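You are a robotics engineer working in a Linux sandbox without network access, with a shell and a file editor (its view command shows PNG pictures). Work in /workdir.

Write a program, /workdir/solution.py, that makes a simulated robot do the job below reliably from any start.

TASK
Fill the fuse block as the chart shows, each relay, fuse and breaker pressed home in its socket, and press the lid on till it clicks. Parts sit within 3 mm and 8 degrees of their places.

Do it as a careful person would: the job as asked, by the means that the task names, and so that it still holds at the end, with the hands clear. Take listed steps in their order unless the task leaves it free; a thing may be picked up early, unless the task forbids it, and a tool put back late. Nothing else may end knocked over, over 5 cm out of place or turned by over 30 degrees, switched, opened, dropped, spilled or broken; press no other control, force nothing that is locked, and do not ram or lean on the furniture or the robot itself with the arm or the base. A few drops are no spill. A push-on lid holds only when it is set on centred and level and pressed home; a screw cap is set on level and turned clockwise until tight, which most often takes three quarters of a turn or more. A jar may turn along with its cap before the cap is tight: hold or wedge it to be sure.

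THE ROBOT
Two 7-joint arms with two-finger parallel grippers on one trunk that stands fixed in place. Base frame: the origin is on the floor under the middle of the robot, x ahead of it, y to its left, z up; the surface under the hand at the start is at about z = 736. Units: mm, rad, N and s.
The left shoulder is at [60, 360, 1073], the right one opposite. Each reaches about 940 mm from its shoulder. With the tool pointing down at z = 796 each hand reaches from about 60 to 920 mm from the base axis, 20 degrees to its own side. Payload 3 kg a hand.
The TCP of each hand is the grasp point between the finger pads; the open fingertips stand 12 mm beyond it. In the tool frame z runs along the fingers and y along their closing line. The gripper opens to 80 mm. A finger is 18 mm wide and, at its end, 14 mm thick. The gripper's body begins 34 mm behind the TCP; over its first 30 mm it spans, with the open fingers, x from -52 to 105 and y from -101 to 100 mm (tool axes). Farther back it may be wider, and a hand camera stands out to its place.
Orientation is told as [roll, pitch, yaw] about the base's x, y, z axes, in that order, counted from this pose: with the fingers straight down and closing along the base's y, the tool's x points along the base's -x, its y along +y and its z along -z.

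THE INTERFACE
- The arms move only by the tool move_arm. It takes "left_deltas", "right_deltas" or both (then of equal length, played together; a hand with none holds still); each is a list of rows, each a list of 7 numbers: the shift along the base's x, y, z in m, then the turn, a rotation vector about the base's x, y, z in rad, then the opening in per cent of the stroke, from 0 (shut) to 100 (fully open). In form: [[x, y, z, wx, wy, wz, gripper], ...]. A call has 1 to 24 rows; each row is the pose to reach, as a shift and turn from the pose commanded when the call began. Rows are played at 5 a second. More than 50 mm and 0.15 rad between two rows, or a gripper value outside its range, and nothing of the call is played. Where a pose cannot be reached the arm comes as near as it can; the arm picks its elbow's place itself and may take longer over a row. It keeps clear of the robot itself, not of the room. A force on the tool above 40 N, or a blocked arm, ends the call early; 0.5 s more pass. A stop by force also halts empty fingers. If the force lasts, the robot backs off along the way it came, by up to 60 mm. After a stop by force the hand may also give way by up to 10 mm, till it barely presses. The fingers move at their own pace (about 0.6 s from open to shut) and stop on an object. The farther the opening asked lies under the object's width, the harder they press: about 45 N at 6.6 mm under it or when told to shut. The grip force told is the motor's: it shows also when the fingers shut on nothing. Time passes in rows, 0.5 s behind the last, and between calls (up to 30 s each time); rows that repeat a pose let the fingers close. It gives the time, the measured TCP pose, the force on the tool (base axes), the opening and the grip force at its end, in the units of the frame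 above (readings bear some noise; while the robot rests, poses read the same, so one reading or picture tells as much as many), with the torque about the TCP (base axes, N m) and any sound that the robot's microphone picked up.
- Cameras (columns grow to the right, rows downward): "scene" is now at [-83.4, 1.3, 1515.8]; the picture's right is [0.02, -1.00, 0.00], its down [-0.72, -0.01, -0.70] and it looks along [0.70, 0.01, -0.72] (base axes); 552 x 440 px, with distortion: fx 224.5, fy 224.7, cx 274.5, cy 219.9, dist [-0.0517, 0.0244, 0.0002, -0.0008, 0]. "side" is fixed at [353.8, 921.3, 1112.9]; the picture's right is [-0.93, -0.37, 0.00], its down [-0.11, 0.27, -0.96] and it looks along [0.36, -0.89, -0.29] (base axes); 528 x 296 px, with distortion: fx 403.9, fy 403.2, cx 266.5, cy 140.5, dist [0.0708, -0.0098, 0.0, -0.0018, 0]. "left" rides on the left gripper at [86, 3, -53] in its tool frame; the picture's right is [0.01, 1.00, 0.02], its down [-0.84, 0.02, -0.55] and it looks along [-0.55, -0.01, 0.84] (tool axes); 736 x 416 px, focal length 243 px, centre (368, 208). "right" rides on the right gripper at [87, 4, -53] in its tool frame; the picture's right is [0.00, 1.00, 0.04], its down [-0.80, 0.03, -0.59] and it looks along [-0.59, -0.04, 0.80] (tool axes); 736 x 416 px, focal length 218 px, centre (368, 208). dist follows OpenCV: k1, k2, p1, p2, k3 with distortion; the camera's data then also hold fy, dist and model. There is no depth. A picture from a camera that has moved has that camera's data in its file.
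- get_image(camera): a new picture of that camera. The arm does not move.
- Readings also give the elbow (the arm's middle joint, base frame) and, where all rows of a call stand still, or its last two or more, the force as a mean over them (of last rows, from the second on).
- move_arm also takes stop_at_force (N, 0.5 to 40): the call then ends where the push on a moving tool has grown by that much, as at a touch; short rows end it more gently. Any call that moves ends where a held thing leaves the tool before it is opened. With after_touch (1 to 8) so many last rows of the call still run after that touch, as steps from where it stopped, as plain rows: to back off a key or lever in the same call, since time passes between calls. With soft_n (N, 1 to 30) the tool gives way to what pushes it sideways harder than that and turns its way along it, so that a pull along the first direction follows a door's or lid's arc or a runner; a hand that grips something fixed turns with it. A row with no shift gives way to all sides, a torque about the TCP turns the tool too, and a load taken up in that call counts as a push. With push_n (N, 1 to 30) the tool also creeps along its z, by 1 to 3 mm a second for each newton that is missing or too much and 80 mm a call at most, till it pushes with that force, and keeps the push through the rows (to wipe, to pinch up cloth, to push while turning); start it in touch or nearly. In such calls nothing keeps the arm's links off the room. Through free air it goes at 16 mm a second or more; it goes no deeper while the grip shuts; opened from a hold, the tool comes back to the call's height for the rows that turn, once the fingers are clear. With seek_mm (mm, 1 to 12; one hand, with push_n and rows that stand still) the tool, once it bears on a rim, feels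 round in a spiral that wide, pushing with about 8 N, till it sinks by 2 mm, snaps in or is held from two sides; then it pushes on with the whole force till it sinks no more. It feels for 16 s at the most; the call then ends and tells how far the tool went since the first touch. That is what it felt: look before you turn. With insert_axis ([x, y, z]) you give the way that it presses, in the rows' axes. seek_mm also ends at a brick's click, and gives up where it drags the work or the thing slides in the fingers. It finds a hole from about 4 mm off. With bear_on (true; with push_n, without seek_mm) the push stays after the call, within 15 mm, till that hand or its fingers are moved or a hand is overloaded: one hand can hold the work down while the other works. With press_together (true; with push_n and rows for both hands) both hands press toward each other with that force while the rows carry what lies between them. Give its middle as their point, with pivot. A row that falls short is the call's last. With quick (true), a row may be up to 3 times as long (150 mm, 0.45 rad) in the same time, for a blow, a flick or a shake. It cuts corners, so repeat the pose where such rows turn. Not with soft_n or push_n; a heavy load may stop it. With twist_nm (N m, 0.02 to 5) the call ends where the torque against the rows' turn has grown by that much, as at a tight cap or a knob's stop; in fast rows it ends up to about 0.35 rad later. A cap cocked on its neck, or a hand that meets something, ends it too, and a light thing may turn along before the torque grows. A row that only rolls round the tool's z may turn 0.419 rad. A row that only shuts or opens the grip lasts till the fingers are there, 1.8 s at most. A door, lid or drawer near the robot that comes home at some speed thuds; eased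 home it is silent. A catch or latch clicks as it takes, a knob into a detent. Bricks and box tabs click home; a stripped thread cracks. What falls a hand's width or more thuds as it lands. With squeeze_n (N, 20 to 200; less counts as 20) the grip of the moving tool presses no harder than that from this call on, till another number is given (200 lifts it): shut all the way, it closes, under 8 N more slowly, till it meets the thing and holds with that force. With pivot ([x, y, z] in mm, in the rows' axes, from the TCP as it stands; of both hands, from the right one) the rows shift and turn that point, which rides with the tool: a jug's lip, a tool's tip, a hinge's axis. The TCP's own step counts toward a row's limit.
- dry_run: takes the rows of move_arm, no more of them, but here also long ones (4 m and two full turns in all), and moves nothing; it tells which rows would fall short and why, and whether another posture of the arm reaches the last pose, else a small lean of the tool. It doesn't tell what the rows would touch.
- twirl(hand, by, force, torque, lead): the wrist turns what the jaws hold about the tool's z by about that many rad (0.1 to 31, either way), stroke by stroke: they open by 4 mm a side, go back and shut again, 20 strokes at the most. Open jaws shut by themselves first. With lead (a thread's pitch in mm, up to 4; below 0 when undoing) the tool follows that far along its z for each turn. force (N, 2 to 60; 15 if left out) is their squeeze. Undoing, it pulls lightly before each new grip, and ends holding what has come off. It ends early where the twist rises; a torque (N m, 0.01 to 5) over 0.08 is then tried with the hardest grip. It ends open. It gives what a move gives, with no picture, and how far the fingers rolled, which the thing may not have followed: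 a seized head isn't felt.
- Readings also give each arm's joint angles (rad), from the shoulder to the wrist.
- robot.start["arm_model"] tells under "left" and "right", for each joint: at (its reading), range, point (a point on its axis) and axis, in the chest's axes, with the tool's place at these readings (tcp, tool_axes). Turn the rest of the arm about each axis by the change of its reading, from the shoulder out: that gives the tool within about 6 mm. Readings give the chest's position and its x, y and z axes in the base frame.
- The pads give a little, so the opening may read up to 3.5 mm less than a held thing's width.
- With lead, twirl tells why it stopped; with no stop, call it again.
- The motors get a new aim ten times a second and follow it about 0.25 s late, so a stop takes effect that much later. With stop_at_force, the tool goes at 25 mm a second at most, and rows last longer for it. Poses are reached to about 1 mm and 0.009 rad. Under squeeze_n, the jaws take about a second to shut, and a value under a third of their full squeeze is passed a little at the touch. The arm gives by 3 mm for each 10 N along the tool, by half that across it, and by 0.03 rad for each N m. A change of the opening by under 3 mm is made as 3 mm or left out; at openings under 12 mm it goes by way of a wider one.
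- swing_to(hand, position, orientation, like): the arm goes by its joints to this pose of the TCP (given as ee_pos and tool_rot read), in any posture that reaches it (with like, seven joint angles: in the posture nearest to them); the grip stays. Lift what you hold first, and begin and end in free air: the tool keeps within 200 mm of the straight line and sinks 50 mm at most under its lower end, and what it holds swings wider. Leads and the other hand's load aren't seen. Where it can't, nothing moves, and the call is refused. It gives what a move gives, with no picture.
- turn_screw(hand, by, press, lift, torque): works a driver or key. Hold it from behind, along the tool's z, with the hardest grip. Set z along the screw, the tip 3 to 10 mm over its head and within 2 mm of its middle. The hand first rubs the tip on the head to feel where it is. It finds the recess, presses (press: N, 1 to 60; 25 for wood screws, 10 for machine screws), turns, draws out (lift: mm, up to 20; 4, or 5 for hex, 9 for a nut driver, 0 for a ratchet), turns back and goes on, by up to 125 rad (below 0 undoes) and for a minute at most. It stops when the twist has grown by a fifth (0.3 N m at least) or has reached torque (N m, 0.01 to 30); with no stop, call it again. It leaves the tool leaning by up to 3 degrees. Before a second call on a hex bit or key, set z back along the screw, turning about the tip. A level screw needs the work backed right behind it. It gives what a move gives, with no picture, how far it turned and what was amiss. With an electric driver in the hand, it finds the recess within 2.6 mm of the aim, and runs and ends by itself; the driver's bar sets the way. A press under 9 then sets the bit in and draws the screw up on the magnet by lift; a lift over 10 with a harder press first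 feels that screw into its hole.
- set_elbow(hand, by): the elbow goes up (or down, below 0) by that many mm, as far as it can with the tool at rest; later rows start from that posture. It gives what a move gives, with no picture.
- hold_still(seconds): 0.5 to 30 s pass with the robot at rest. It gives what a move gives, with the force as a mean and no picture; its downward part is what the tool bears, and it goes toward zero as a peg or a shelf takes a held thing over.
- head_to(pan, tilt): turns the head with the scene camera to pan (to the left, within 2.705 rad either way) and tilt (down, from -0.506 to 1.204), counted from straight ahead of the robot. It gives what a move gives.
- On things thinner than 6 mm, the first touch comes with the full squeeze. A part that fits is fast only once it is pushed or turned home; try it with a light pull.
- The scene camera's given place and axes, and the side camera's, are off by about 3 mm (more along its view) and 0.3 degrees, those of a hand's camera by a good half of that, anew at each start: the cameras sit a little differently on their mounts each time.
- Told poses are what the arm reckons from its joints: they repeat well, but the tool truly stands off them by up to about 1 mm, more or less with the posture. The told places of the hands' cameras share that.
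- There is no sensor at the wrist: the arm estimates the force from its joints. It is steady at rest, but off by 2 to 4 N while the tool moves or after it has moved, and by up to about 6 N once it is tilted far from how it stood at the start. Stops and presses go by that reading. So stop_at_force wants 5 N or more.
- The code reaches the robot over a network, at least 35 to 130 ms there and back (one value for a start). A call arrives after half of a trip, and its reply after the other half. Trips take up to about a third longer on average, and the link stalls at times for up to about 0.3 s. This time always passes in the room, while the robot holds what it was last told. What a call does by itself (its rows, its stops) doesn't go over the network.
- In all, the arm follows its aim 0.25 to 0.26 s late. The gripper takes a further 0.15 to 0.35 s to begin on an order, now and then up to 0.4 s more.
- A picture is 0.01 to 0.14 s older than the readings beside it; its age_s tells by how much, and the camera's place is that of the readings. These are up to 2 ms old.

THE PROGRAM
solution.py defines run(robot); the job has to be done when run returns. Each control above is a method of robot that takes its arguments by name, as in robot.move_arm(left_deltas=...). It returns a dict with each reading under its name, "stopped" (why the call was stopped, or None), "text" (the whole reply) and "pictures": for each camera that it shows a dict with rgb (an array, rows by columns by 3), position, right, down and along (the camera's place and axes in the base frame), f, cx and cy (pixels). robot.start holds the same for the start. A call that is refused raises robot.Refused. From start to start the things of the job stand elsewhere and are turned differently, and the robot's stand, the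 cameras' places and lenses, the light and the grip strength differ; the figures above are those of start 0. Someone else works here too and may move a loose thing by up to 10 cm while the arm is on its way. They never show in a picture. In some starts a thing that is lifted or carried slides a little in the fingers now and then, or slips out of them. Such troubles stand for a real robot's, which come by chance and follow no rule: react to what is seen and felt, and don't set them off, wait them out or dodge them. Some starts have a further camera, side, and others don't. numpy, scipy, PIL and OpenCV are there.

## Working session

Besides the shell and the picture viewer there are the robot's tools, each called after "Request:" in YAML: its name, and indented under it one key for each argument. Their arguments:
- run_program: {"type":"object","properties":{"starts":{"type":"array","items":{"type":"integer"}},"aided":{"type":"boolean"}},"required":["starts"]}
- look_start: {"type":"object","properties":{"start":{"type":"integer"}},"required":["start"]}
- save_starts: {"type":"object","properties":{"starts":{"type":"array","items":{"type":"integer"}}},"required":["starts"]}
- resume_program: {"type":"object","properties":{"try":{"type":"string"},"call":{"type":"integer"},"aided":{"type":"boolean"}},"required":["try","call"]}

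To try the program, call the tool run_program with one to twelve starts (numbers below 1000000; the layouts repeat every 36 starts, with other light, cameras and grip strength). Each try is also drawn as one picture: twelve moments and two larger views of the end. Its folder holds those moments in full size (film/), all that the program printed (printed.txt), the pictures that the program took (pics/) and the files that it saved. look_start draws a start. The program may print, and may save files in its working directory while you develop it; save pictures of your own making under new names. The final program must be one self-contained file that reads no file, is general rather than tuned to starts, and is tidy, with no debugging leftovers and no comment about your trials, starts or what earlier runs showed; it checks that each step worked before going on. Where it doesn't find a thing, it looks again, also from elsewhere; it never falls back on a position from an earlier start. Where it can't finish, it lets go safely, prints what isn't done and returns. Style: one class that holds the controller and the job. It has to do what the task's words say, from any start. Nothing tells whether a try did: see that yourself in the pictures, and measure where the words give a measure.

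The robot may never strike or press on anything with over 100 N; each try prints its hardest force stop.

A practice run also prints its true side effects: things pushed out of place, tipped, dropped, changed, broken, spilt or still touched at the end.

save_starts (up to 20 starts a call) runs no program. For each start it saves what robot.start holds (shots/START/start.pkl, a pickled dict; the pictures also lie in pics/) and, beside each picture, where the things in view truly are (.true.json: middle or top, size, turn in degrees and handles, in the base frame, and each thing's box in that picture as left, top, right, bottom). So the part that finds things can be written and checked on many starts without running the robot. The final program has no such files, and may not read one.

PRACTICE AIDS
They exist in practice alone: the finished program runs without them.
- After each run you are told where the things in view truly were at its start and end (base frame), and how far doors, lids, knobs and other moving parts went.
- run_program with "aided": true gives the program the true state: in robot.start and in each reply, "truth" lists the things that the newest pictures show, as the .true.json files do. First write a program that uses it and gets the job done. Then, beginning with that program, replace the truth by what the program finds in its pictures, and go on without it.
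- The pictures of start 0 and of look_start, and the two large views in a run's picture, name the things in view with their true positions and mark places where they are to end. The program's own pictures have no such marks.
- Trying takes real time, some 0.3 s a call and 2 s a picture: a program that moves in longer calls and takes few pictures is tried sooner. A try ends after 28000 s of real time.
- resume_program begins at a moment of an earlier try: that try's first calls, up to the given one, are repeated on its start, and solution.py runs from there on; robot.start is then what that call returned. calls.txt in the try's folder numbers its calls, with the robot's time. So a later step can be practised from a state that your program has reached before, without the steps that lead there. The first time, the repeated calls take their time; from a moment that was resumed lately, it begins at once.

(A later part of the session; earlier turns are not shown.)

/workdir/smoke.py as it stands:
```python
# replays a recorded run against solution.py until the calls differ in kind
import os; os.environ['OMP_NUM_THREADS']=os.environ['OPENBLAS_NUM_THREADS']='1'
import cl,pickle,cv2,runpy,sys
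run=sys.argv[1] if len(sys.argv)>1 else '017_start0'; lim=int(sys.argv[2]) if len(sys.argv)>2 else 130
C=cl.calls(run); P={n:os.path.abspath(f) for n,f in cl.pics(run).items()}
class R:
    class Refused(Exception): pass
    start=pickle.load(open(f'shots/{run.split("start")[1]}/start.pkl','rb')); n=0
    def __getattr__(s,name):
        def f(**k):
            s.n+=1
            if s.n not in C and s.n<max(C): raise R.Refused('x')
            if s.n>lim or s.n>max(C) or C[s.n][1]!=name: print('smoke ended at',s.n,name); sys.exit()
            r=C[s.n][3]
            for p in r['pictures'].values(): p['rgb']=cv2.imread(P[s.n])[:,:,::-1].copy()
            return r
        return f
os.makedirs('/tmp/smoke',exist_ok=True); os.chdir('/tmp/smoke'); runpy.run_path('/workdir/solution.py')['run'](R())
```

```bash
cd /workdir && cat src/20_vision.py src/50_look.py
```

```text
# ---------------------------------------------------------------------- finding the block's print

def beyond(x, y, half):
    """How far points lie outside a rectangle round the origin; below zero inside it."""
    return np.maximum(np.abs(x) - half[0], np.abs(y) - half[1])


def socket_print(style, x, y, line):
    to_frame = np.abs(beyond(np.abs(x) - style.slot[0], np.abs(y) - style.slot[1], style.frame))
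    to_line = np.minimum(np.abs(beyond(x, y, style.outline)), to_frame + 0.8 * line)
    return np.float32(np.exp(-0.5 * (to_line / line) ** 2))


def lattice(half_x, half_y, pitch):
    """Coordinates of a raster round the origin, with x along its rows."""
    rows, columns = int(half_x / pitch), int(half_y / pitch)
    return np.mgrid[-rows:rows + 1, -columns:columns + 1] * pitch


def flatten(view, image, plane, x, y):
    """What an image shows at a raster of points on a plane."""
    return sample(image, project(view, apply(plane, np.stack([x, y, 0 * x], -1))))


def match_pattern(flat, pattern, plane, pitch, yaws, scales):
    """The best correlation of a turned and scaled pattern with a raster on a plane."""
    size = np.array(pattern.shape)
    matches = []
    for yaw, scale in product(yaws, scales):
        rotation = turn(z=yaw)[:2, :2]
        half = (np.abs(rotation) @ size * scale / 2).astype(int)
        offsets = np.moveaxis(lattice(*half, 1), 0, -1) @ rotation / scale
        template = sample(np.float32(pattern - pattern.mean()), (offsets + size // 2)[..., ::-1])
        scores = cv2.matchTemplate(flat, template, cv2.TM_CCOEFF_NORMED)
        peak = np.unravel_index(scores.argmax(), scores.shape) + half - np.array(flat.shape) // 2
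        matches.append(Record(score=scores.max(), scale=scale,
                              pose=plane @ shift(*peak * pitch) @ turn(z=yaw)))
    return best_of(matches)


def find_print(view):
    """The rough pose and scale of the block's top in one view."""
    pitch = 1.5
    plane = shift(670, 0, ROUGH_TABLE_HEIGHT + BLOCK_HEIGHT)
    flat = flatten(view, view.grey, plane, *lattice(250, 520, pitch))
    lines = np.minimum(cv2.morphologyEx(np.log(flat + 20), cv2.MORPH_TOPHAT, np.ones((5, 5))), 0.4)
    x, y = lattice(66, 97, pitch)
    pattern = sum(socket_print(STYLES[style], x - a, y - b, 1.4) for style, a, b in SOCKETS)
    return match_pattern(lines, pattern, plane, pitch,
                         np.arange(-30, 31, 3) * DEG, np.arange(0.82, 1.19, 0.03))


def sight_sockets(view, block, scale):
    """The sockets that a view shows near where they are expected: nominal places and pixels."""
    pitch, slack = 1 / 3, 21
    places, pixels = [], []
    for style, x, y in SOCKETS:
        half = np.ceil(STYLES[style].outline) + 2.1
        plane = block @ stretch(scale) @ shift(x, y)
        flat = flatten(view, view.grey, plane, *lattice(*half + slack * pitch, pitch))
        template = socket_print(STYLES[style], *lattice(*half, pitch), 0.6)
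        scores = cv2.matchTemplate(flat, template, cv2.TM_CCOEFF_NORMED)
        if scores.max() > 0.55:
            peak = ndimage.center_of_mass(np.maximum(scores - 0.85 * scores.max(), 0))
            places.append((x, y, 0))
            pixels.append(project(view, place(plane @ shift(*np.subtract(peak, slack) * pitch))))
    return np.reshape(places, (-1, 3)), np.reshape(pixels, (-1, 2))


# ---------------------------------------------------------------------- fitting shapes to views

# The moves that a fit may try, one to a row: a shift and a turn in the base's axes.
FREE = np.diag([1.5, 1.5, 1.5, 0.1, 0.1, 0.1])
LEVEL = FREE[[0, 1, 5]]
# Upright, on the broad side, on the narrow side and on the head.
ATTITUDES = turn(x=[0, 0, np.pi / 2, np.pi], y=[0, np.pi / 2, 0, 0])


def best_of(matches):
    return max(matches, key=lambda match: match.score)


def develop(view, neutral):
    """Add maps of colour, paint and edge direction to a view, given the colour of a mid grey."""
    red, green, blue = cv2.split(cv2.GaussianBlur(np.float32(view.rgb / neutral), (0, 0), 0.7))
    light, brightest = (red + green + blue) / 3, np.maximum(np.maximum(red, green), blue)
    opposed = np.dstack([0.6 * light, red - (green + blue) / 2, 0.87 * (green - blue)])
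    tint = opposed[..., 1:] / (brightest[..., None] + 0.15)
    unprinted = cv2.morphologyEx(light, cv2.MORPH_OPEN, np.ones((7, 7)))
    view.colour = np.dstack([tint, 0.2 * np.log(unprinted + 0.15)])
    vivid = length(tint)
    plain = np.clip(2 - 2.4 * vivid / np.clip(np.percentile(vivid, 75), 0.2, 0.55), 0, 1)
    dark = np.clip(4 - 5.5 * brightest, 0, 1)
    view.paints = [dark, plain * (1 - dark), np.clip(5 * vivid - 1.5, 0, 1)]
    across, down = (cv2.Scharr(opposed, -1, *order) / 32 for order in ((1, 0), (0, 1)))
    strongest = cv2.dilate((across ** 2 + down ** 2).sum(2), np.ones((3, 3)))
    doubled_angle = np.dstack([(across ** 2 - down ** 2).sum(2), 2 * (across * down).sum(2)])
    edges = doubled_angle / (strongest[..., None] + 0.02 ** 2)
    view.edges = [cv2.GaussianBlur(edges, (0, 0), blur) * blur for blur in (3.0, 1.4)] + [edges]


def agreement(shape, poses, views, sharpness=2):
    """How well a shape at each of a stack of poses explains the views, from about 0 to 1."""
    count = len(shape.steps)
    body = shape.on_body[:count]
    total = 0
    for view in views:
        to_camera = np.float32(inverse(view.camera) @ poses)
        eyes = -place(to_camera)[:, None] @ to_camera[:, :3, :3]
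        local = apply(to_camera, np.float32(shape.points))
        rays = local[..., :2] / np.maximum(local[..., 2:], 1)
        pixels = np.float32(view.centre) + np.float32(view.focal) * rays
        shown = np.ones(rays.shape[:2], bool)
        shown[:, ~shape.on_body] = ~hidden(eyes, shape.points[~shape.on_body], shape.boxes[:1])

        steps = np.float32(shape.steps) @ np.swapaxes(to_camera[:, :3, :3], 1, 2)
        u, v = np.moveaxis(steps[..., :2] - rays[:, :count] * steps[..., 2:], -1, 0)
        size = np.hypot(u, v) + 1e-6
        cosine, sine = np.moveaxis(sample(view.edges[sharpness], pixels[:, :count]), -1, 0)
        edge = (cosine * (v * v - u * u) - 2 * sine * u * v) / size ** 2
        one, two = (eyes[:, 0] @ normal.T > (normal * shape.points[:count]).sum(1)
                    for normal in shape.faces)
        outline, crease = one ^ two, one & two & body
        weight = size * shown[:, :count] * (outline * np.where(body, 1, 0.5) + 0.2 * crease)
        total += (edge * weight).sum(1) / weight.sum(1)

        if shape.paint is not None:
            paint = sample(view.paints[shape.paint], pixels[:, count:])[:, :8]
            metal, pins = sample(view.paints[GREY], pixels[:, count:])[:, 8:], shown[:, count + 8:]
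            total += 0.4 * (paint.mean(1) - 1) + 0.15 * (metal * pins).sum(1) / (pins.sum(1) + 1)
    return total / len(views)


def polish(shape, poses, views, freedom, rounds):
    """Improve each of a few poses by ever smaller trial moves."""
    chance = np.random.default_rng(0)
    for size, sharpness in rounds:
        moves = size * chance.normal(size=(8 * len(freedom), len(freedom))) @ freedom
        moves[0] = 0
        trials = turn(*moves[:, 3:].T * 20 / length(shape.half)) @ poses[:, None]
        trials[..., :3, 3] = place(poses)[:, None] + moves[:, :3]
        scores = agreement(shape, trials.reshape(-1, 4, 4), views, sharpness)
        scores = scores.reshape(len(poses), -1)
        poses = trials[np.arange(len(poses)), scores.argmax(1)]
    order = np.argsort(-scores.max(1))
    return poses[order], scores.max()


def fit(shape, guesses, views, freedom):
    """The best match of a shape near any of a stack of poses."""
    guesses = guesses.reshape(-1, 4, 4)
    batches = np.array_split(guesses, len(guesses) // 1000 + 1)
    scores = np.concatenate([agreement(shape, batch, views, 0) for batch in batches])
    poses = guesses[np.argsort(-scores)[:200]]
    bodies = poses @ shape.boxes[0]
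    alike = length(bodies[:, None] - bodies).max(-1) < 6
    poses = poses[~np.tril(alike, -1).any(1)][:20]
    poses, _ = polish(shape, poses, views, freedom, [(1.5, 1), (1, 1), (0.6, 1), (0.3, 2)])
    poses, score = polish(shape, poses[:4], views, freedom, [(0.5 * 0.72 ** n, 2) for n in range(7)])
    return Record(shape=shape, pose=poses[0], score=score)


def find_chart(views, ground):
    """The pose and scale of the chart's face, which leans back from the table behind the block."""
    pitch = 4
    x, y = lattice(135, 190, pitch)
    pattern = -sum(beyond(x - CHART_ZOOM * a, y - CHART_ZOOM * b, STYLES[style].cell) < 0
                   for style, a, b in SOCKETS)
    guesses = []
    for view, yaw in product(views, np.arange(-32, 33, 4) * DEG):
        plane = ground @ shift(320, 0, CHART_HEIGHT / 2) @ turn(z=yaw) @ turn(y=-60 * DEG)
        flat = flatten(view, np.float32(view.rgb.min(2)), plane, *lattice(350, 700, pitch))
        guess = match_pattern(flat, pattern, plane, pitch, [0], np.geomspace(0.6, 1.8, 45))
        eye, ray = place(view.camera), place(guess.pose) - place(view.camera)
        to_table = (eye[2] - ground[2, 3]) / (guess.scale * CHART_HEIGHT / 2 - ray[2])
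        guess.pose[:3, 3], guess.scale = eye + to_table * ray, to_table * guess.scale
        guesses.append(guess)
    guess = best_of(guesses)
    x, y, yaw = grid(np.arange(-24, 25, 8), np.arange(-16, 17, 8), np.arange(-6, 7, 3) * DEG)
    matches = []
    for scale in guess.scale * np.linspace(0.95, 1.05, 7):
        poses = turn(z=yaw) @ guess.pose
        poses[:, :3, 3] = place(shift(x, y, (scale - guess.scale) * CHART_HEIGHT / 2) @ guess.pose)
        matches.append(fit(make_chart(scale), poses, views, 2 * LEVEL))
    return best_of(matches)


def resting_poses(shape, spot, reach, pitch, attitudes):
    """Poses in which a shape may rest on a level surface near a spot on it."""
    steps = np.arange(-reach, reach + 1, pitch)
    x, y, yaw = grid(steps, steps, np.arange(0, 2 * np.pi, 1.3 * pitch / length(shape.half)))
    around = (shift(*spot) @ shift(x, y) @ turn(z=yaw))[np.hypot(x, y) < 1.15 * reach]
    return around[:, None] @ shift(z=-lowest(attitudes[:, None] @ shape.boxes)) @ attitudes


def clarity(view, points, solids):
    """How much of a view a level patch at each point fills: nothing where it is out of sight."""
    pixels = project(view, points)
    toward = place(view.camera) - points
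    share = toward[..., 2] * (250 / length(toward)) ** 3 / 250
    seen = (pixels > 8).all(-1) & (pixels < view.limit).all(-1) & (share > 0.15)
    seen[seen] = ~hidden(place(view.camera)[None], points[seen], solids)
    return share * seen


def top_points(solid, pitch):
    """A raster of points on the top of a box, away from its edges."""
    half = length(solid[:3, :2].T)
    x, y = lattice(*half - 5, pitch)
    return apply(solid, np.stack([x / half[0], y / half[1], np.ones(x.shape)], -1))


def oddness(views, points, solids):
    """For a raster of points, the share of the views in which each differs from most others."""
    odd, total = np.zeros(points.shape[:2]), 0.05
    for view in views:
        weight = clarity(view, points, solids)
        if np.count_nonzero(weight) > 150:
            colours = sample(view.colour, project(view, points))
            usual = np.median(colours[weight > 0], 0)
            odd += weight * (length(colours - usual) > 0.05 + 0.22 * length(usual[:2]))
            total += weight
    return odd / total


def tint_at(views, points):
    """The typical tint at some points: a vector whose direction is the hue."""
    return np.median([sample(view.colour, project(view, points[None]))[0, :, :2]
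                      for view in views], (0, 1))

    # ------------------------------------------------------------------ looking

    def make_view(self, hand, picture):
        told = shift(*picture["position"])
        told[:3, :3] = np.transpose([picture["right"], picture["down"], picture["along"]])
        view = Record(hand=hand, told=told, focal=picture["f"], rgb=picture["rgb"],
                      centre=np.array([picture["cx"], picture["cy"]]) - 0.5,
                      grey=picture["rgb"].mean(2, dtype=np.float32))
        self.correct(view)
        fingers = project(view, place(self.pose(hand) @ shift(9, 0, FINGERTIP)))
        view.limit = np.array([view.grey.shape[1], fingers[1]]) - 8
        if self.neutral:
            develop(view, self.neutral[hand])
        return view

    def correct(self, view):
        view.camera = shift(*self.arm_offset[view.hand]) @ view.told @ self.mount_error[view.hand]

    def picture(self, hand):
        return self.make_view(hand, self.robot.get_image(camera=hand)["pictures"][hand])

    def look(self, hand, target, distance, yaw=None, pitch=0.0, apart_from=None):
        """A view of a point from as steeply above it as the arm allows.

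        The tool keeps near the given yaw and pitch, and the camera apart from another view's.
        """
        rings = [turn(z=np.arange(12) * 30 * DEG) @ turn(y=slant * DEG) for slant in (15, 30, 45, 60)]
        directions = np.vstack([UP, *[ring[:, :3, 2] for ring in rings]])
        eyes = target + distance * directions
        around = target + np.array([(0, 0, 0), (9, 9, 0), (9, -9, 0), (-9, 9, 0), (-9, -9, 0)])
        costs = np.arccos(directions[:, 2]) + 3 * hidden(eyes[:, None], around, self.solids()).mean(1)
        if apart_from:
            costs += 4 * np.maximum(0, 0.5 - length(directions - unit(place(apart_from.camera) - target)))

        which, yaws, pitches, leans = grid(
            range(len(eyes)), np.arange(-180, 180, 20) * DEG, (-0.35, 0, 0.35), (0, 0.45))
        bearing = heading(target - self.shoulder(hand))
        tools = turn(leans * np.sin(bearing), -leans * np.cos(bearing)) @ facing(yaws, pitches)
        cameras = tools @ self.mount[hand]
        tools = shift(*(eyes[which] - place(cameras)).T) @ tools
        sight = -(directions[which, None] @ cameras[:, :3, :3])[:, 0]
        off_centre = sight[:, :2] / np.maximum(sight[:, 2:], 0.01) - (0, -0.25)
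        framed = (np.abs(off_centre) < (0.45, 0.27)).all(1)
        costs = costs[which] + 0.3 * leans + 0.3 * length(off_centre) + 0.15 * np.abs(pitches - pitch)
        if yaw is not None:
            costs += 2 * (1 - np.cos(yaws - yaw)) + 2 * np.abs(pitches - pitch)
        self.go(hand, tools[framed], costs[framed])
        return self.picture(hand)

    def calibrate(self, views):
        """Fit the block's pose and size, the cameras' mounts and the offset between the arms."""
        guesses = [find_print(view) for view in views]
        rough = best_of(guesses)
        sightings = [sight_sockets(view, guess.pose, guess.scale)
                     for view, guess in zip(views, guesses)]
        spread = np.r_[[30] * 3, 0.1, 0.1, [1.5] * 3, ([2] * 3 + [0.004] * 3) * 2]

        def residuals(unknowns):
            values = unknowns * spread
            self.scale = rough.scale + values[4]
            self.ground = (rough.pose @ shift(*values[:3] - BLOCK_HEIGHT * UP) @ turn(z=values[3]))
            for hand, error in zip(HANDS, values[8:].reshape(2, 6)):
                self.arm_offset[hand] = SIDE[hand] * values[5:8] / 2
                self.mount_error[hand] = shift(*error[:3]) @ turn(*error[3:])
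            errors = [0.5 * unknowns]
            for view, (places, pixels) in zip(views, sightings):
                self.correct(view)
                errors.append(project(view, apply(self.block_top(), self.scale * places)) - pixels)
            return np.concatenate(errors, axis=None)

        for _ in range(2):
            solution = least_squares(residuals, np.zeros(len(spread)), loss="soft_l1", f_scale=0.5)
            errors = residuals(solution.x)[len(spread):]
            sightings = [sight_sockets(view, self.block_top(), self.scale) for view in views]
        if len(errors) < 8 * len(views) or np.median(np.abs(errors)) > 0.6:
            raise RuntimeError("the views of the block do not agree")
        for hand in HANDS:
            tops = [flatten(view, view.rgb, self.block_top(), *lattice(55, 85, 5))
                    for view in views if view.hand == hand]
            self.neutral[hand] = np.median(tops, (0, 1, 2))
        for view in views:
            develop(view, self.neutral[view.hand])

    def block_top(self):
        return self.ground @ shift(z=self.scale * BLOCK_HEIGHT)

    def read_chart(self, views):
        """Find the chart behind the block and note what it shows for each socket."""
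        chart = find_chart(views, self.ground)
        if chart.score < 0.42:
            raise RuntimeError("the chart is not in sight")
        shapes = {name: make_part(name, self.scale) for name in PARTS}
        beside_text = np.array(list(product((-5, 0, 5), (-25, 25), [0])))
        self.sockets = []
        for style, x, y in SOCKETS:
            cell = chart.pose @ stretch(chart.shape.scale) @ shift(CHART_ZOOM * x, CHART_ZOOM * y)
            tint = tint_at(views, apply(cell, beside_text))
            shape = shapes["breaker" if style == "fuse" and length(tint) < 0.25 else style]
            seat = self.block_top() @ shift(self.scale * x, self.scale * y, shape.half[2])
            self.sockets.append(Record(shape=shape, pose=seat, tint=tint, filled=False))
        return chart

    def find_holder(self, side, views):
        shape = make_shape([stretch(self.scale) @ HOLDER_BOXES[side]], GREY, 22)
        x, y, yaw = grid(np.arange(-150, 100, 8), np.arange(190, 380, 8), np.arange(-12, 13, 4) * DEG)
        views = self.clearest(views, place(self.ground @ shift(0, 270 * SIDE[side], 50)), 4) or views
        return fit(shape, self.ground @ shift(x, SIDE[side] * y) @ turn(z=yaw), views, 2 * LEVEL)

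    def find_lid(self, views):
        """The best match of the lid at the largest black patches over the table."""
        shape, pitch = make_lid(self.scale), 10
        points = top_points(self.ground @ WORK_AREA, pitch) + 2 * shape.half[2] * UP
        weights = np.array([clarity(view, points - 5 * UP, self.fixtures) for view in views])
        black = [sample(view.paints[BLACK], project(view, points)) for view in views]
        black = ndimage.gaussian_filter((weights * black).sum(0) / (weights.sum(0) + 0.05), 4)
        matches = []
        for _ in range(3):
            spot = points.reshape(-1, 3)[black.argmax()]
            black[length(points - spot) < 80] = 0
            guesses = resting_poses(shape, spot - 2 * shape.half[2] * UP, 48, 8, ATTITUDES[:1])
            matches.append(fit(shape, guesses, self.clearest(views, spot + 20 * UP, 3) or views, 2 * LEVEL))
            if matches[-1].score > 0.45:
                break
        return best_of(matches)

    def look_twice(self, target, distance):
        """Views of a point from two sides, by the nearer hand while the other keeps away."""
        hand, other = self.nearest_hands(target)
        self.park(other)
        first = self.look(hand, target, distance)
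        return [first, self.look(hand, target, distance, apart_from=first)]

    def inspect_lid(self):
        """Look closely at the lid, and farther around if it is not where it was."""
        target = place(self.lids[0].pose) + 25 * UP
        for distance in (240, 330, 280):
            views = self.look_twice(target, distance)
            self.lids = []
            self.lids = [self.find_lid(views)]
            moved = length((place(self.lids[0].pose) - target)[:2])
            if self.lids[0].score > 0.35 and moved < 40:
                return True
            if moved < 250:
                target = place(self.lids[0].pose) + 25 * UP
        return False

    def inspect(self, target, distance, radius):
        """Note the loose parts round a place anew. Returns them, the nearest first."""
        found = self.find_parts(self.look_twice(target, distance), target, radius)
        self.parts = found + [
            part for part in self.parts if length(place(part.pose) - target) > 15
            and clearance(boxes_of([part])[None, :1], boxes_of(found))[0] > -3]
        return sorted(found, key=lambda part: length(place(part.pose) - target))

    def survey(self, distance, views=()):
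        """Look over the whole work area and note the holders, the lid and all loose parts."""
        views = list(views)
        for hand in HANDS:
            self.park(OTHER[hand])
            for x, y, yaw in ((-210, 130, 0), (-160, 400, 0), (120, 400, 0), (-30, 135, 0),
                              (140, 130, np.pi)):
                target = place(self.ground @ shift(x, SIDE[hand] * y, 8))
                views.append(self.look(hand, target, distance, heading(self.ground[:, 0]) + yaw, 0.35))
        if not self.surfaces:
            holders = boxes_of([self.find_holder(side, views) for side in HANDS])
            self.surfaces = [self.ground @ WORK_AREA, self.fixtures[0], *holders]
            self.fixtures = np.concatenate([self.fixtures, holders])
        self.lids = []
        self.lids = [self.find_lid(views)]
        self.parts = self.find_parts(views, place(self.ground), np.inf)

    def clearest(self, views, point, count):
        solids = self.solids()
        shares = np.array([clarity(view, point[None], solids)[0] for view in views])
        return [views[index] for index in np.argsort(-shares)[:count] if shares[index] > 0]

    def identify(self, spot, views, on_holder):
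        """The part that best explains what the views show at a spot on a surface."""
        shapes = {socket.shape.name: socket.shape for socket in self.sockets}.values()
        around = place(shift(*spot) @ shift(*grid((-8, 0, 8), (-8, 0, 8), [6])))[None]
        paints = np.mean([[sample(paint, project(view, around)) for paint in view.paints]
                          for view in views], 0).max((1, 2))
        matches = []
        for shape in [shape for shape in shapes if paints[shape.paint] >= 0.6 * paints.max()]:
            guesses = resting_poses(shape, spot, 12, 4, ATTITUDES)
            guesses[:, 0, 2, 3] -= shape.travel * on_holder
            matches.append(fit(shape, guesses, views, LEVEL))
        if best_of(matches).score < 0.55 and len(views) > 1:
            for level in [match for match in matches if match.score > best_of(matches).score - 0.15]:
                roll, pitch, yaw, rise = grid(*[(-0.35, 0, 0.35)] * 2, np.arange(4) * np.pi / 2, (2, 6, 10))
                guesses = turn(roll, pitch) @ turn(z=yaw) @ level.pose
                guesses[:, :3, 3] = place(level.pose) + rise[:, None] * UP
                leaning = fit(level.shape, guesses, views, FREE)
                leaning.score -= 0.1
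                matches.append(leaning)
        part = best_of(matches)
        part.tint = tint_at(views, apply(part.pose, part.shape.points[len(part.shape.steps):][:8]))
        return part

    def find_parts(self, views, centre, radius):
        """The loose parts that the views show near a point."""
        solids = self.solids()
        matches = []
        for index, surface in enumerate(self.surfaces):
            points = top_points(surface, 3) + 3 * UP
            near = length((points - centre)[..., :2]) < radius
            if not near.any():
                continue
            odd = oddness(views, points, solids)
            unexplained = ndimage.gaussian_filter(odd, 1.3) * near
            while unexplained.max() > 0.55:
                spot = points.reshape(-1, 3)[(unexplained + 0.01 * ndimage.uniform_filter(odd, 9)).argmax()]
                unexplained[length(points - spot) < 15] = 0
                part = self.identify(spot - 3 * UP, self.clearest(views, spot, 3) or views[:1], index > 1)
                under = hidden(points + 60 * UP, points - 2 * UP, boxes_of([part])[:1])
                sunk = -clearance(boxes_of([part])[None, :1], solids)[0]
                if part.score > 0.3 and sunk < 7 and odd[under].sum() > 0.6 * under.sum():
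                    under = hidden(points + 60 * UP, points - 2 * UP, boxes_of([part]))
                    unexplained[ndimage.binary_dilation(under, iterations=3)] = 0
                    matches.append(part)
        parts = []
        for part in sorted(matches, key=lambda match: -match.score):
            if clearance(boxes_of([part])[None, :1], boxes_of(parts))[0] > -4:
                parts.append(part)
        return parts
```

```bash
cd /workdir && cat src/60_act.py src/70_job.py; cat dbg_tail.py; cat dev.py; cat build.py; cat rep.py; cat sb.sh
```

```text
    # ------------------------------------------------------------------ handling things

    def take(self, hand, shape, pose, width):
        """Shut the fingers on a thing, which they centre and square. Returns whether it is there."""
        self.move(hand, opening=0)
        if abs(self.opening(hand) - width) > 3.5:
            return False
        inside = inverse(self.pose(hand)) @ pose
        across = inside[:3, np.abs(inside[1, :3]).argmax()]
        squared = turn(*np.cross(across * np.sign(across[1]), (0, 1, 0))) @ inside
        squared[:3, 3] = place(inside) * (1, 0, 1)
        self.held[hand] = Record(shape=shape, pose=squared, width=width)
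        return True

    def release(self, hand, play):
        self.held[hand] = None
        self.move(hand, opening=self.opening(hand) + play)

    def pick(self, thing, way):
        hand = way.hand
        self.park(OTHER[hand])
        self.travel(hand, shift(z=HOVER) @ way.goal, way.joints)
        taken = (self.move(hand, shift(z=35) @ way.goal, way.width + way.play, step=20)
                 and self.move(hand, way.goal, step=5, stop_at_force=12)
                 and self.take(hand, thing.shape, thing.pose, way.width))
        if not taken:
            self.move(hand, opening=max(way.width + way.play, self.opening(hand) + 4))
            self.rise(hand)
            raise RuntimeError(f"the {hand} hand did not get hold of the {thing.shape.name}")
        self.move(hand, shift(z=HOVER) @ way.goal, step=20)
        self.check_grip(hand)

    def lay_down(self, hand, socket):
        held = self.held[hand]
        way = self.plan_laying(hand, socket)
        if not way:
            raise RuntimeError(f"there is no free spot for the {held.shape.name}")
        self.park(OTHER[hand])
        self.travel(hand, shift(z=HOVER) @ way.goal, way.joints)
        if self.move(hand, shift(z=18) @ way.goal, step=25):
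            self.move(hand, way.goal, step=3, stop_at_force=8)
        self.leave(held.shape, self.pose(hand) @ held.pose)
        self.release(hand, 16)
        self.rise(hand)

    def slide(self, thing, way):
        hand = way.hand
        self.park(OTHER[hand])
        self.travel(hand, shift(z=HOVER) @ way.goal, way.joints)
        self.move(hand, shift(z=25) @ way.goal, opening=0, step=15)
        touched = not self.move(hand, shift(z=-8) @ way.goal, step=2, stop_at_force=6)
        if not touched or self.pose(hand)[2, 3] > way.goal[2, 3] + 12:
            self.rise(hand)
            raise RuntimeError(f"the fingertips did not get onto the {thing.shape.name}")
        start = self.pose(hand)
        self.move(hand, shift(z=-2) @ start)
        self.move(hand, way.slide @ shift(z=-2) @ start, step=5, stop_at_force=15)
        self.leave(thing.shape, shift(*(place(self.pose(hand)) - place(start))[:2]) @ thing.pose)
        self.rise(hand)

    def hand_over(self, giver, grips):
        """Pass a part to the other hand, which takes it from the top with one of the given grips."""
        taker, held = OTHER[giver], self.held[giver]
        x, z = grid(np.arange(420, 561, 20), self.ground[2, 3] + np.array([115, 135, 160]))
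        offers = shift(x, 0, z) @ turn(x=-SIDE[giver] * 55 * DEG) @ facing(-SIDE[giver] * 90 * DEG)
        both = np.concatenate([self.body(giver), *[
            held.pose @ grip @ self.gripper(taker, STROKE) for grip in grips[:2]]])
        costs = 0.01 * np.abs(place(inverse(self.ground) @ offers)[:, 0] + 190) + 0.03 * z
        offer = self.choose(giver, offers, costs, both, self.clutter(), 15, np.eye(4))
        if not offer:
            raise RuntimeError("there is no room to pass a part on")
        self.travel(giver, offer.goal, offer.joints)

        part = self.pose(giver) @ held.pose
        width, before = grip_width(held.shape, grips[0]), shift(*70 * part[:3, 2])
        way = self.choose(taker, part @ grips, 0.05 * grips[:, 2, 3], self.gripper(taker, width + 12),
                          self.pose(giver) @ self.gripper(giver, held.width), -0.5, before)
        if not way:
            raise RuntimeError(f"the {held.shape.name} sits badly in the {giver} hand")
        self.travel(taker, before @ way.goal, way.joints)
        taken = (self.move(taker, way.goal @ shift(z=-25), width + 16, step=10)
                 and self.move(taker, way.goal, step=5, stop_at_force=10)
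                 and self.take(taker, held.shape, self.pose(giver) @ held.pose, width))
        leaving = giver if taken else taker
        self.release(leaving, 14)
        self.move(leaving, self.pose(leaving) @ shift(z=-100), step=15)
        self.park(leaving)
        self.check_grip(OTHER[leaving])
        if not taken:
            raise RuntimeError(f"the {taker} hand did not get the {held.shape.name} from the other")

    def push(self, hand, force):
        """Go down until the tool bears with a force. Returns whether something snapped."""
        self.move(hand, shift(z=-45) @ self.pose(hand), step=2, stop_at_force=force)
        return "snap" in str(self.state.get("heard"))

    def tamp(self, hand, socket, goal):
        """Let go of a thing that sticks in its socket and press on its top with the shut fingers."""
        top = (socket.pose @ socket.shape.handle)[2, 2:].sum() + socket.shape.travel
        self.release(hand, 6)
        self.move(hand, shift(z=top + FINGERTIP + 10 - goal[2, 3]) @ goal, step=10)
        self.move(hand, opening=0)
        return self.push(hand, HARD_PUSH)

    def enter(self, hand, socket, goal):
        """Feel for the place where a held thing yields to a light push. Returns whether it does."""
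        for x, y in SEARCH:
            above = shift(*goal[:2, :2] @ (x, y), socket.shape.travel + 6) @ goal
            self.move(hand, shift(z=3) @ above, step=5, stop_at_force=10)
            self.move(hand, above, stop_at_force=10)
            self.check_grip(hand)
            heights = []
            for force in (TOUCH, LIGHT_PUSH):
                socket.filled = self.push(hand, force)
                if socket.filled:
                    return True
                self.check_grip(hand)
                heights.append(self.pose(hand)[2, 3] - goal[2, 3])
            if heights[1] < max(heights[0] - 2, socket.shape.travel - 3):
                return True
            self.rise(hand, 25)
        return False

    def press_home(self, hand, socket):
        """Set a held thing into its socket and press it until it snaps in."""
        name = socket.shape.name
        way = self.plan_seating(hand, socket, inverse(self.held[hand].pose))
        if not way:
            raise RuntimeError(f"the {name} sits badly in the {hand} hand")
        self.travel(hand, shift(z=HOVER) @ way.goal, way.joints)
        self.move(hand, shift(z=45) @ way.goal, step=20)
        self.check_grip(hand)
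        if not self.enter(hand, socket, way.goal):
            raise RuntimeError(f"the {name} does not go in")
        socket.filled = socket.filled or self.push(hand, HARD_PUSH)
        if socket.filled:
            self.release(hand, 6)
        else:
            socket.filled = self.tamp(hand, socket, way.goal)
        self.rise(hand)
        if not socket.filled:
            self.leave(socket.shape, socket.pose)
            raise RuntimeError(f"the {name} did not snap in")

    def free_hands(self, socket):
        """After a setback, lift the hands clear and put down what they hold."""
        for hand in HANDS:
            lack = self.block_top()[2, 3] + HOVER - self.pose(hand)[2, 3]
            if lack > 0 and self.pose(hand)[2, 2] < -0.8:
                self.rise(hand, lack)
        for hand in HANDS:
            self.check_grip(hand)
            if self.held[hand]:
                self.lay_down(hand, socket)

    def advance(self, thing, socket, aside=False):
        """Bring a thing into its socket, or else (or if asked) aside, where it is easy to take."""
        self.parts = [part for part in self.parts if part is not thing]
        self.lids = [lid for lid in self.lids if lid is not thing]
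        others = len(self.parts + self.lids)
        socket.grips = self.seating_grips(socket)
        try:
            way = self.plan_pick(thing, socket) or self.plan_slide(thing, socket)
            if not way:
                raise RuntimeError(f"the {thing.shape.name} cannot be reached")
            if way.purpose == "slide":
                self.slide(thing, way)
                self.setbacks.append(place(thing.pose))
                return
            self.pick(thing, way)
            if way.purpose == "move" or aside:
                self.lay_down(way.hand, socket)
            elif way.purpose == "pass":
                self.hand_over(way.hand, socket.grips[OTHER[way.hand]])
                self.press_home(OTHER[way.hand], socket)
            else:
                self.press_home(way.hand, socket)
        except RuntimeError:
            self.setbacks.append(place(thing.pose))
            self.free_hands(socket)
            if len(self.parts + self.lids) == others:
                self.leave(thing.shape, thing.pose)
            raise

    # ------------------------------------------------------------------ the job

    def find_block(self):
        """Locate the block, calibrate both hands' cameras on it and read the chart."""
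        rough = best_of([find_print(view) for view in self.first_views])
        self.ground = rough.pose @ shift(z=-BLOCK_HEIGHT)
        unknown_back = [box((200, 600), 450, (0, 140)), box((260, 600), 450, (140, 340))]
        self.fixtures = self.ground @ [box(450, 650, (0, 70)), *unknown_back]
        for hand in sorted(HANDS, key=lambda hand: -SIDE[hand] * self.pose(hand)[1, 3]):
            self.park(hand)
        block_views, chart_views = [], []
        for hand in HANDS:
            self.park(OTHER[hand])
            bearing = heading(place(rough.pose) - self.shoulder(hand))
            for yaw, pitch in ((-170, 0.35), (-90, 0), (70, 0), (0, 0.35), (0, -0.35)):
                self.look(hand, place(rough.pose) + 30 * UP, 160, bearing + SIDE[hand] * yaw * DEG, pitch)
                self.state = self.robot.hold_still(seconds=0.5)
                block_views.append(self.picture(hand))
            x, y, z = grid(np.arange(-60, -300, -30), (100, 0, -100), (220, 170))
            self.go(hand, rough.pose @ shift(x, SIDE[hand] * y, z) @ facing(0, -50 * DEG), -x - y - z)
            chart_views.append(self.picture(hand))
        self.calibrate(block_views)
        for view in chart_views:
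            self.correct(view)
            develop(view, self.neutral[view.hand])
        chart = self.read_chart(chart_views)
        lid = make_lid(self.scale)
        self.rim = Record(shape=lid, pose=self.block_top() @ shift(z=lid.half[2] - lid.travel),
                          filled=False)
        self.fixtures = np.concatenate([self.ground @ stretch(self.scale) @ BLOCK_BOXES,
                                        [chart.pose @ stretch(chart.shape.scale) @ box(144, 199, (-120, 2))]])
        return block_views

    def socket_for(self, part):
        """An empty socket that the chart gives a part, if there is one; fuses go by their hue."""
        sockets = [socket for socket in self.sockets if socket.shape is part.shape]
        if part.shape.name == "fuse":
            nearest = max(sockets, key=lambda socket: unit(socket.tint) @ part.tint)
            sockets = [socket for socket in sockets
                       if unit(socket.tint) @ unit(nearest.tint) > np.cos(10 * DEG)]
        return next((socket for socket in sockets if not socket.filled), None)

    def urgency(self, part):
        """Untroubled parts come first: the one last handled, then clear ones near the block."""
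        doubt = 0 if part.score is None else 1 if part.score > 0.4 else 2
        distance = clearance(boxes_of([part])[None], self.fixtures[:1], 500)[0]
        return self.setbacks_at(part), doubt, distance

    def fit_part(self):
        """Take the most urgent part a step farther, or look around for it."""
        expected = min(self.parts, key=self.urgency)
        spot, troubles = place(expected.pose), self.setbacks_at(expected)
        to_lid = clearance(boxes_of([expected])[None], boxes_of(self.lids), 500)[0]
        if troubles and to_lid < 200 and self.inspect_lid() and troubles % 2 == 0 and to_lid < 110:
            self.advance(self.lids[0], self.rim, aside=True)
        found = self.inspect(spot, 155 + 15 * (troubles % 3), 50)
        if not found:
            self.inspect(spot, 260, 170)
        elif self.socket_for(found[0]):
            self.advance(found[0], self.socket_for(found[0]))
        else:
            self.parts = [part for part in self.parts if part is not found[0]]

    def attempt(self, step, *arguments):
        """Carry out a step. Returns whether it went well."""
        try:
            step(*arguments)
        except RuntimeError as setback:
            if any(self.held.values()):
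                raise
            print(f"Setback: {setback}.")
            return False
        return True

    def fill_sockets(self):
        distances = [250, 180, 300, 200]
        for _ in range(45):
            if all(socket.filled for socket in self.sockets):
                return
            if self.parts:
                self.attempt(self.fit_part)
            elif distances:
                self.attempt(self.survey, distances.pop())
        raise RuntimeError("not every part could be found and fitted")

    def fit_lid(self):
        if self.inspect_lid():
            self.advance(self.lids[0], self.rim)
        else:
            self.survey(300)

    def close_lid(self):
        for _ in range(12):
            self.attempt(self.fit_lid)
            if self.rim.filled:
                return
        raise RuntimeError("the lid could not be put on")

    def run(self):
        self.survey(250, self.find_block())
        self.fill_sockets()
        self.close_lid()
        for hand in HANDS:
            self.park(hand)
        missing = [socket.shape.name for socket in [*self.sockets, self.rim] if not socket.filled]
        print("Not in place: " + ", ".join(missing) if missing else "The block is filled and closed.")


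def run(robot):
    FuseBlockJob(robot).run()


# ---- DEV ONLY
import time, pickle, traceback, base64, zlib, copy
np.set_printoptions(precision=1, suppress=True, linewidth=200)
_LOG = open('log.txt', 'w')
def log(*a): _print(*a, file=_LOG, flush=True)
class _Rec:
    def __init__(s, r, n=0):
        s.r = r; s.n = n; s.start = r.start; s.Refused = r.Refused; s.truth = r.start.get('truth', []); s.f = open('calls.pkl', 'wb')
    def __getattr__(s, name):
        def call(**k):
            s.n += 1
            try: out = getattr(s.r, name)(**k)
            except s.r.Refused as e:
                log(f'      #{s.n} {name} REFUSED {str(e)[:300]}'); raise
            if name == 'get_image':
                s.truth = out.get('truth', [])
                for p in out['pictures'].values(): p['n'] = s.n
            slim = {a: b for a, b in out.items() if a != 'pictures'}
            slim['pictures'] = {c: {a: b for a, b in p.items() if a != 'rgb'} for c, p in (out.get('pictures') or {}).items()}
            pickle.dump((s.n, name, k, slim), s.f); s.f.flush()
            odd = {a: b for a, b in out.items() if b and not a.startswith(('left_', 'right_', 'chest', 'head')) and a not in ('t', 'text', 'pictures', 'truth') and 'joints allow' not in a and not a.startswith(('stops so', 'stopped in'))}
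            if odd and not ('as much as was asked' in str(odd) and k.get('stop_at_force', 0) > 15): log(f'      #{s.n} {name}', str({a[-24:]: str(b).split(';')[0][-70:] for a, b in odd.items()})[:400])
            return out
        return call
def _brief(x):
    if isinstance(x, np.ndarray): return str(place(x)) if x.shape == (4, 4) else str(x) if x.size < 8 else f'[{len(x)}]'
    if isinstance(x, Record):
        d = vars(x); o = []
        if 'shape' in d: o.append(getattr(x.shape, 'name', 'shape'))
        if 'pose' in d: o += [str(place(x.pose)), 'ax' + str(np.round(x.pose[:3, 2], 2).tolist())]
        if 'goal' in d: o += [x.hand, str(place(x.goal)), 'z' + str(np.round(x.goal[:3, 2], 2).tolist())]
        if 'slide' in d: o.append('slide' + str(place(x.slide)))
        if 'tint' in d: o.append(f'hue {heading(x.tint) / DEG:.0f}/{length(x.tint):.2f}')
        o += [f'{k}={d[k]:.2f}' if isinstance(d[k], (float, np.floating)) else f'{k}={d[k]}' for k in ('score', 'purpose', 'width', 'play', 'n') if k in d]
        return '<' + ' '.join(o) + '>'
    if isinstance(x, list): return '[' + ', '.join(map(_brief, x[:3])) + (f' +{len(x) - 3}' if len(x) > 3 else '') + ']'
    if isinstance(x, (float, np.floating)): return f'{x:.2f}'
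    return str(x)[:60] if not isinstance(x, dict) else '{}'
def _true(j, shape, pose):
    c = place(pose @ shift(z=0 if shape.name == 'lid' else -shape.travel / 2))
    T = [t for t in j.robot.truth if 'centre' in t]
    if not T: return ''
    t = min(T, key=lambda t: length(c - t['centre'])); return f"~{t['name']} d={c - t['centre']} tilt {t.get('tilt')}"
def _crop(v, shape, T):
    n = int(min(400, 3.4 * v.focal * length(shape.half) / length(place(T) - place(v.camera)) + 30)); z = 240 / n
    u = np.clip(project(v, place(T)), 0, (735, 415)); im = cv2.resize(cv2.getRectSubPix(v.rgb[:, :, ::-1].copy(), (n, n), tuple(u)), (240, 240), interpolation=cv2.INTER_CUBIC)
    m = len(shape.steps); eye = place(inverse(T) @ v.camera); P = shape.points[:m]
    vis = (((eye - P) * shape.faces[0]).sum(1) > 0) | (((eye - P) * shape.faces[1]).sum(1) > 0); vis &= shape.on_body[:m] | ~hidden(eye[None], P, shape.boxes[:1])
    for a, b in zip(*[np.clip(((project(v, apply(T, (P + s * shape.steps)[vis])) - u) * z + 119.5) * 16, -1e6, 1e6) for s in (-.25, .25)]):
        cv2.line(im, tuple(a.astype(int).tolist()), tuple(b.astype(int).tolist()), (255, 0, 255), 1, cv2.LINE_AA, 4)
    cv2.putText(im, str(getattr(v, 'n', 0)), (3, 14), 0, .5, (0, 255, 255)); return im
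def _save(j, tag, views, shape, T):
    cv2.imwrite(f'o{j.robot.n:04d}_{tag}.jpg', np.hstack([_crop(v, shape, T) for v in views]))
_depth = [0]
def _wrap(name):
    f = getattr(FuseBlockJob, name)
    def g(j, *a, **k):
        if name in ('attempt',) or name in SNAP:
            pickle.dump((j.robot.n, name, [x for x in a if not callable(x)], {x: y for x, y in vars(j).items() if x not in ('robot', 'first_views', 'state', '_views')}), open(f's{j.robot.n:04d}.pkl', 'wb'))
        pre = f"{j.state['t']:6.0f} #{j.robot.n} " + ' ' * _depth[0]
        if name in OPEN: log(pre + name, *map(_brief, [x for x in a if not callable(x)]))
        if name == 'enter':
            v = j.picture(a[0]); h = j.held[a[0]]; log('         in hand', _brief(h), _true(j, h.shape, j.pose(a[0]) @ h.pose))
        _depth[0] += 1; t = time.process_time()
        try: r = f(j, *a, **k)
        except RuntimeError as e:
            log(pre + name, 'RAISED', e); raise
        finally: _depth[0] -= 1
        if name not in OPEN or r is not None: log(pre + name, *([] if name in OPEN else map(_brief, a)), '->', _brief(r), place(j.pose(a[0])) if name == 'push' else j.opening(a[0]) if name == 'take' else '', f'({time.process_time() - t:.1f}s)')
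        if name == 'inspect' and r: log('        ', _true(j, r[0].shape, r[0].pose)); _save(j, 'i', j._views[-2:], r[0].shape, r[0].pose)
        if name == 'inspect_lid': q = j.lids[0]; log('        ', _brief(q), _true(j, q.shape, q.pose)); _save(j, 'l', j._views[-2:], q.shape, q.pose)
        
        if name == 'measure_grip' and j.held[a[0]]:
            h = j.held[a[0]]; log('         in hand', _brief(h), _true(j, h.shape, j.pose(a[0]) @ h.pose)); _save(j, 'g', a[1], h.shape, j.pose(a[0]) @ h.pose)
        if name == 'survey':
            for p in j.lids + j.parts: log('         ', _brief(p))
        if name == 'calibrate': log('         ground', place(j.ground), heading(j.ground[:, 0]) / DEG, j.scale, j.arm_offset, j.neutral)
        if name == 'read_chart': log('         ', [(s.shape.name[0], round(heading(s.tint) / DEG), round(float(length(s.tint)), 2)) for s in j.sockets[7:]])
        return r
    setattr(FuseBlockJob, name, g)
OPEN = ('pick', 'hand_over', 'press_home', 'lay_down', 'slide', 'survey', 'attempt', 'find_block', 'advance', 'enter')
SNAP = ('survey',)
for _n in OPEN + ('calibrate', 'read_chart', 'find_holder', 'find_lid', 'inspect', 'inspect_lid', 'measure_grip', 'take', 'push', 'tamp'):
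    if hasattr(FuseBlockJob, _n): _wrap(_n)
_mv = FuseBlockJob.make_view
def _make_view(j, hand, picture):
    v = _mv(j, hand, picture); v.n = picture.get('n', 0); j._views = getattr(j, '_views', [])[-1:] + [v]; return v
FuseBlockJob.make_view = _make_view
_print = print
_said = []
def print(*a): log('PRINT', *a); _said.append(a[0])
def run(robot):
    try:
        if RESUME:
            n, name, args, d = pickle.loads(zlib.decompress(base64.b64decode(RESUME)))
            j = FuseBlockJob.__new__(FuseBlockJob); vars(j).update(d); j.robot = _Rec(robot, n); j.state = robot.start
            if 'left_ee_pos' not in j.state: j.state = j.robot.hold_still(seconds=0.5)
            exec(THEN, globals(), dict(j=j, args=args))
        else:
            j = FuseBlockJob(_Rec(robot)); j.run()
        log('END', j.state['t']); _print(len(_said) - 1, 'setbacks;', *_said[-1:])
    except Exception:
        log(traceback.format_exc()); _print(len(_said), traceback.format_exc()[-100:])
import os; os.environ['OMP_NUM_THREADS']=os.environ['OPENBLAS_NUM_THREADS']='1'
import pickle,time,sys,ds,glob
_s=''.join(open(f).read() for f in sorted(glob.glob('src/*.py')))
if not os.path.exists('_all.py') or open('_all.py').read()!=_s: open('_all.py','w').write(_s)
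from _all import *
from mont import mont
np.set_printoptions(precision=2,suppress=True,linewidth=200); cv2.setNumThreads(1)
def setup(s):
    log,truth,_=ds.load(s); log=[e for e in log if e[1]!='scene']
    class R: start=pickle.load(open(f'shots/{s}/start.pkl','rb'))
    j=FuseBlockJob(R); V=[]
    for e in log: j.state=e[2]; V.append(j.make_view(e[1],e[3])); V[-1].tag=e[0]
    j.calibrate([v for v in V if v.tag=='cal'])
    for v in V: j.correct(v); develop(v,j.neutral[v.hand])
    return j,V,truth
def kind(t): return [n for n in('lid','chart',*PARTS) if n in t['name']][0]
def crop(v,shape,T,n=90,z=2.5,c=None):
    u=project(v,place(T) if c is None else c); im=cv2.resize(cv2.getRectSubPix(v.rgb[:,:,::-1].copy(),(n,n),tuple(np.clip(u,0,(735,415)))),None,fx=z,fy=z,interpolation=cv2.INTER_CUBIC)
    if shape is not None:
        m=len(shape.steps); eye=place(inverse(T)@v.camera); P=shape.points[:m]
        vis=(((eye-P)*shape.faces[0]).sum(1)>0)|(((eye-P)*shape.faces[1]).sum(1)>0); vis&=shape.on_body[:m]|~hidden(eye[None],P,shape.boxes[:1])
        for a,b in zip(*[((project(v,apply(T,(P+s*shape.steps)[vis]))-u)*z+n*z/2-.5)*16 for s in(-.3,.3)]): cv2.line(im,tuple(a.astype(int).tolist()),tuple(b.astype(int).tolist()),(255,0,255),1,cv2.LINE_AA,4)
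    return im
import cl
class Rob:
    class Refused(Exception): pass
def snap(run,n,upto=None):
    d=glob.glob(f'runs/{run}*')[0]; n,name,args,D=pickle.load(open(f'{d}/s{n:04d}.pkl','rb'))
    j=FuseBlockJob.__new__(FuseBlockJob); vars(j).update(D); j.robot=Rob; j.C=cl.calls(run); j.P=cl.pics(run); at(j,upto or n); return j,args
def at(j,n):
    while j.C[n][1]=='get_image': n-=1
    j.state=j.C[n][3]
def view(j,n):
    at(j,n); h=j.C[n][2]['camera']; p=dict(j.C[n][3]['pictures'][h]); p['rgb']=cv2.imread(j.P[n])[:,:,::-1].copy(); v=j.make_view(h,p); v.n=n; return v
# build.py [final] | [dev] | resume RUN CALL 'code'
import sys,glob,base64,zlib
s=''.join(open(f).read() for f in sorted(glob.glob('src/*.py')))
m=sys.argv[1]
if m!='final':
    s+=open('dbg_tail.py').read()
    if m=='resume':
        d=glob.glob(f'runs/{sys.argv[2]}*')[0]; f=glob.glob(f'{d}/**/s{int(sys.argv[3]):04d}.pkl',recursive=True)[0]
        s+=f"RESUME={base64.b64encode(zlib.compress(open(f,'rb').read()))!r}\nTHEN={sys.argv[4]!r}\n"
    else: s+="RESUME=None\n"
compile(s,'s','exec'); open('solution.py','w').write(s); print(len(s.splitlines()),'lines')
def rep(f,a,b):
    f='src/'+[n for n in __import__('os').listdir('src') if n.startswith(f)][0]; s=open(f).read(); assert s.count(a)==1,(s.count(a),a); open(f,'w').write(s.replace(a,b))
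def cut(f,a,b,new):
    f='src/'+[n for n in __import__('os').listdir('src') if n.startswith(f)][0]; s=open(f).read(); assert s.count(a)==1,(s.count(a),a); i=s.index(a); j=s.index(b,i+1) if b else len(s); open(f,'w').write(s[:i]+new+s[j:])
date; for d in runs/$1*; do echo -n "== ${d#runs/} "; grep PRINT $d/log.txt | sed 's/PRINT //; s/Setback: //' | sort | uniq -c | tr -s ' ' | tr '\n' ';'; echo; done
```

```bash
cd /workdir && python build.py dev && python smoke.py 2>&1 | tail -5; ls runs | tail -12; df -h . | tail -1
```

```text
1460 lines
smoke ended at 83 move_arm
018_start25
018_start33
018_start34
018_start5
018_start7
018_start8
019_start25
019_start33
019_start34
019_start5
019_start7
019_start8
/dev/vda        252G  4.9G   77G   6% /
```

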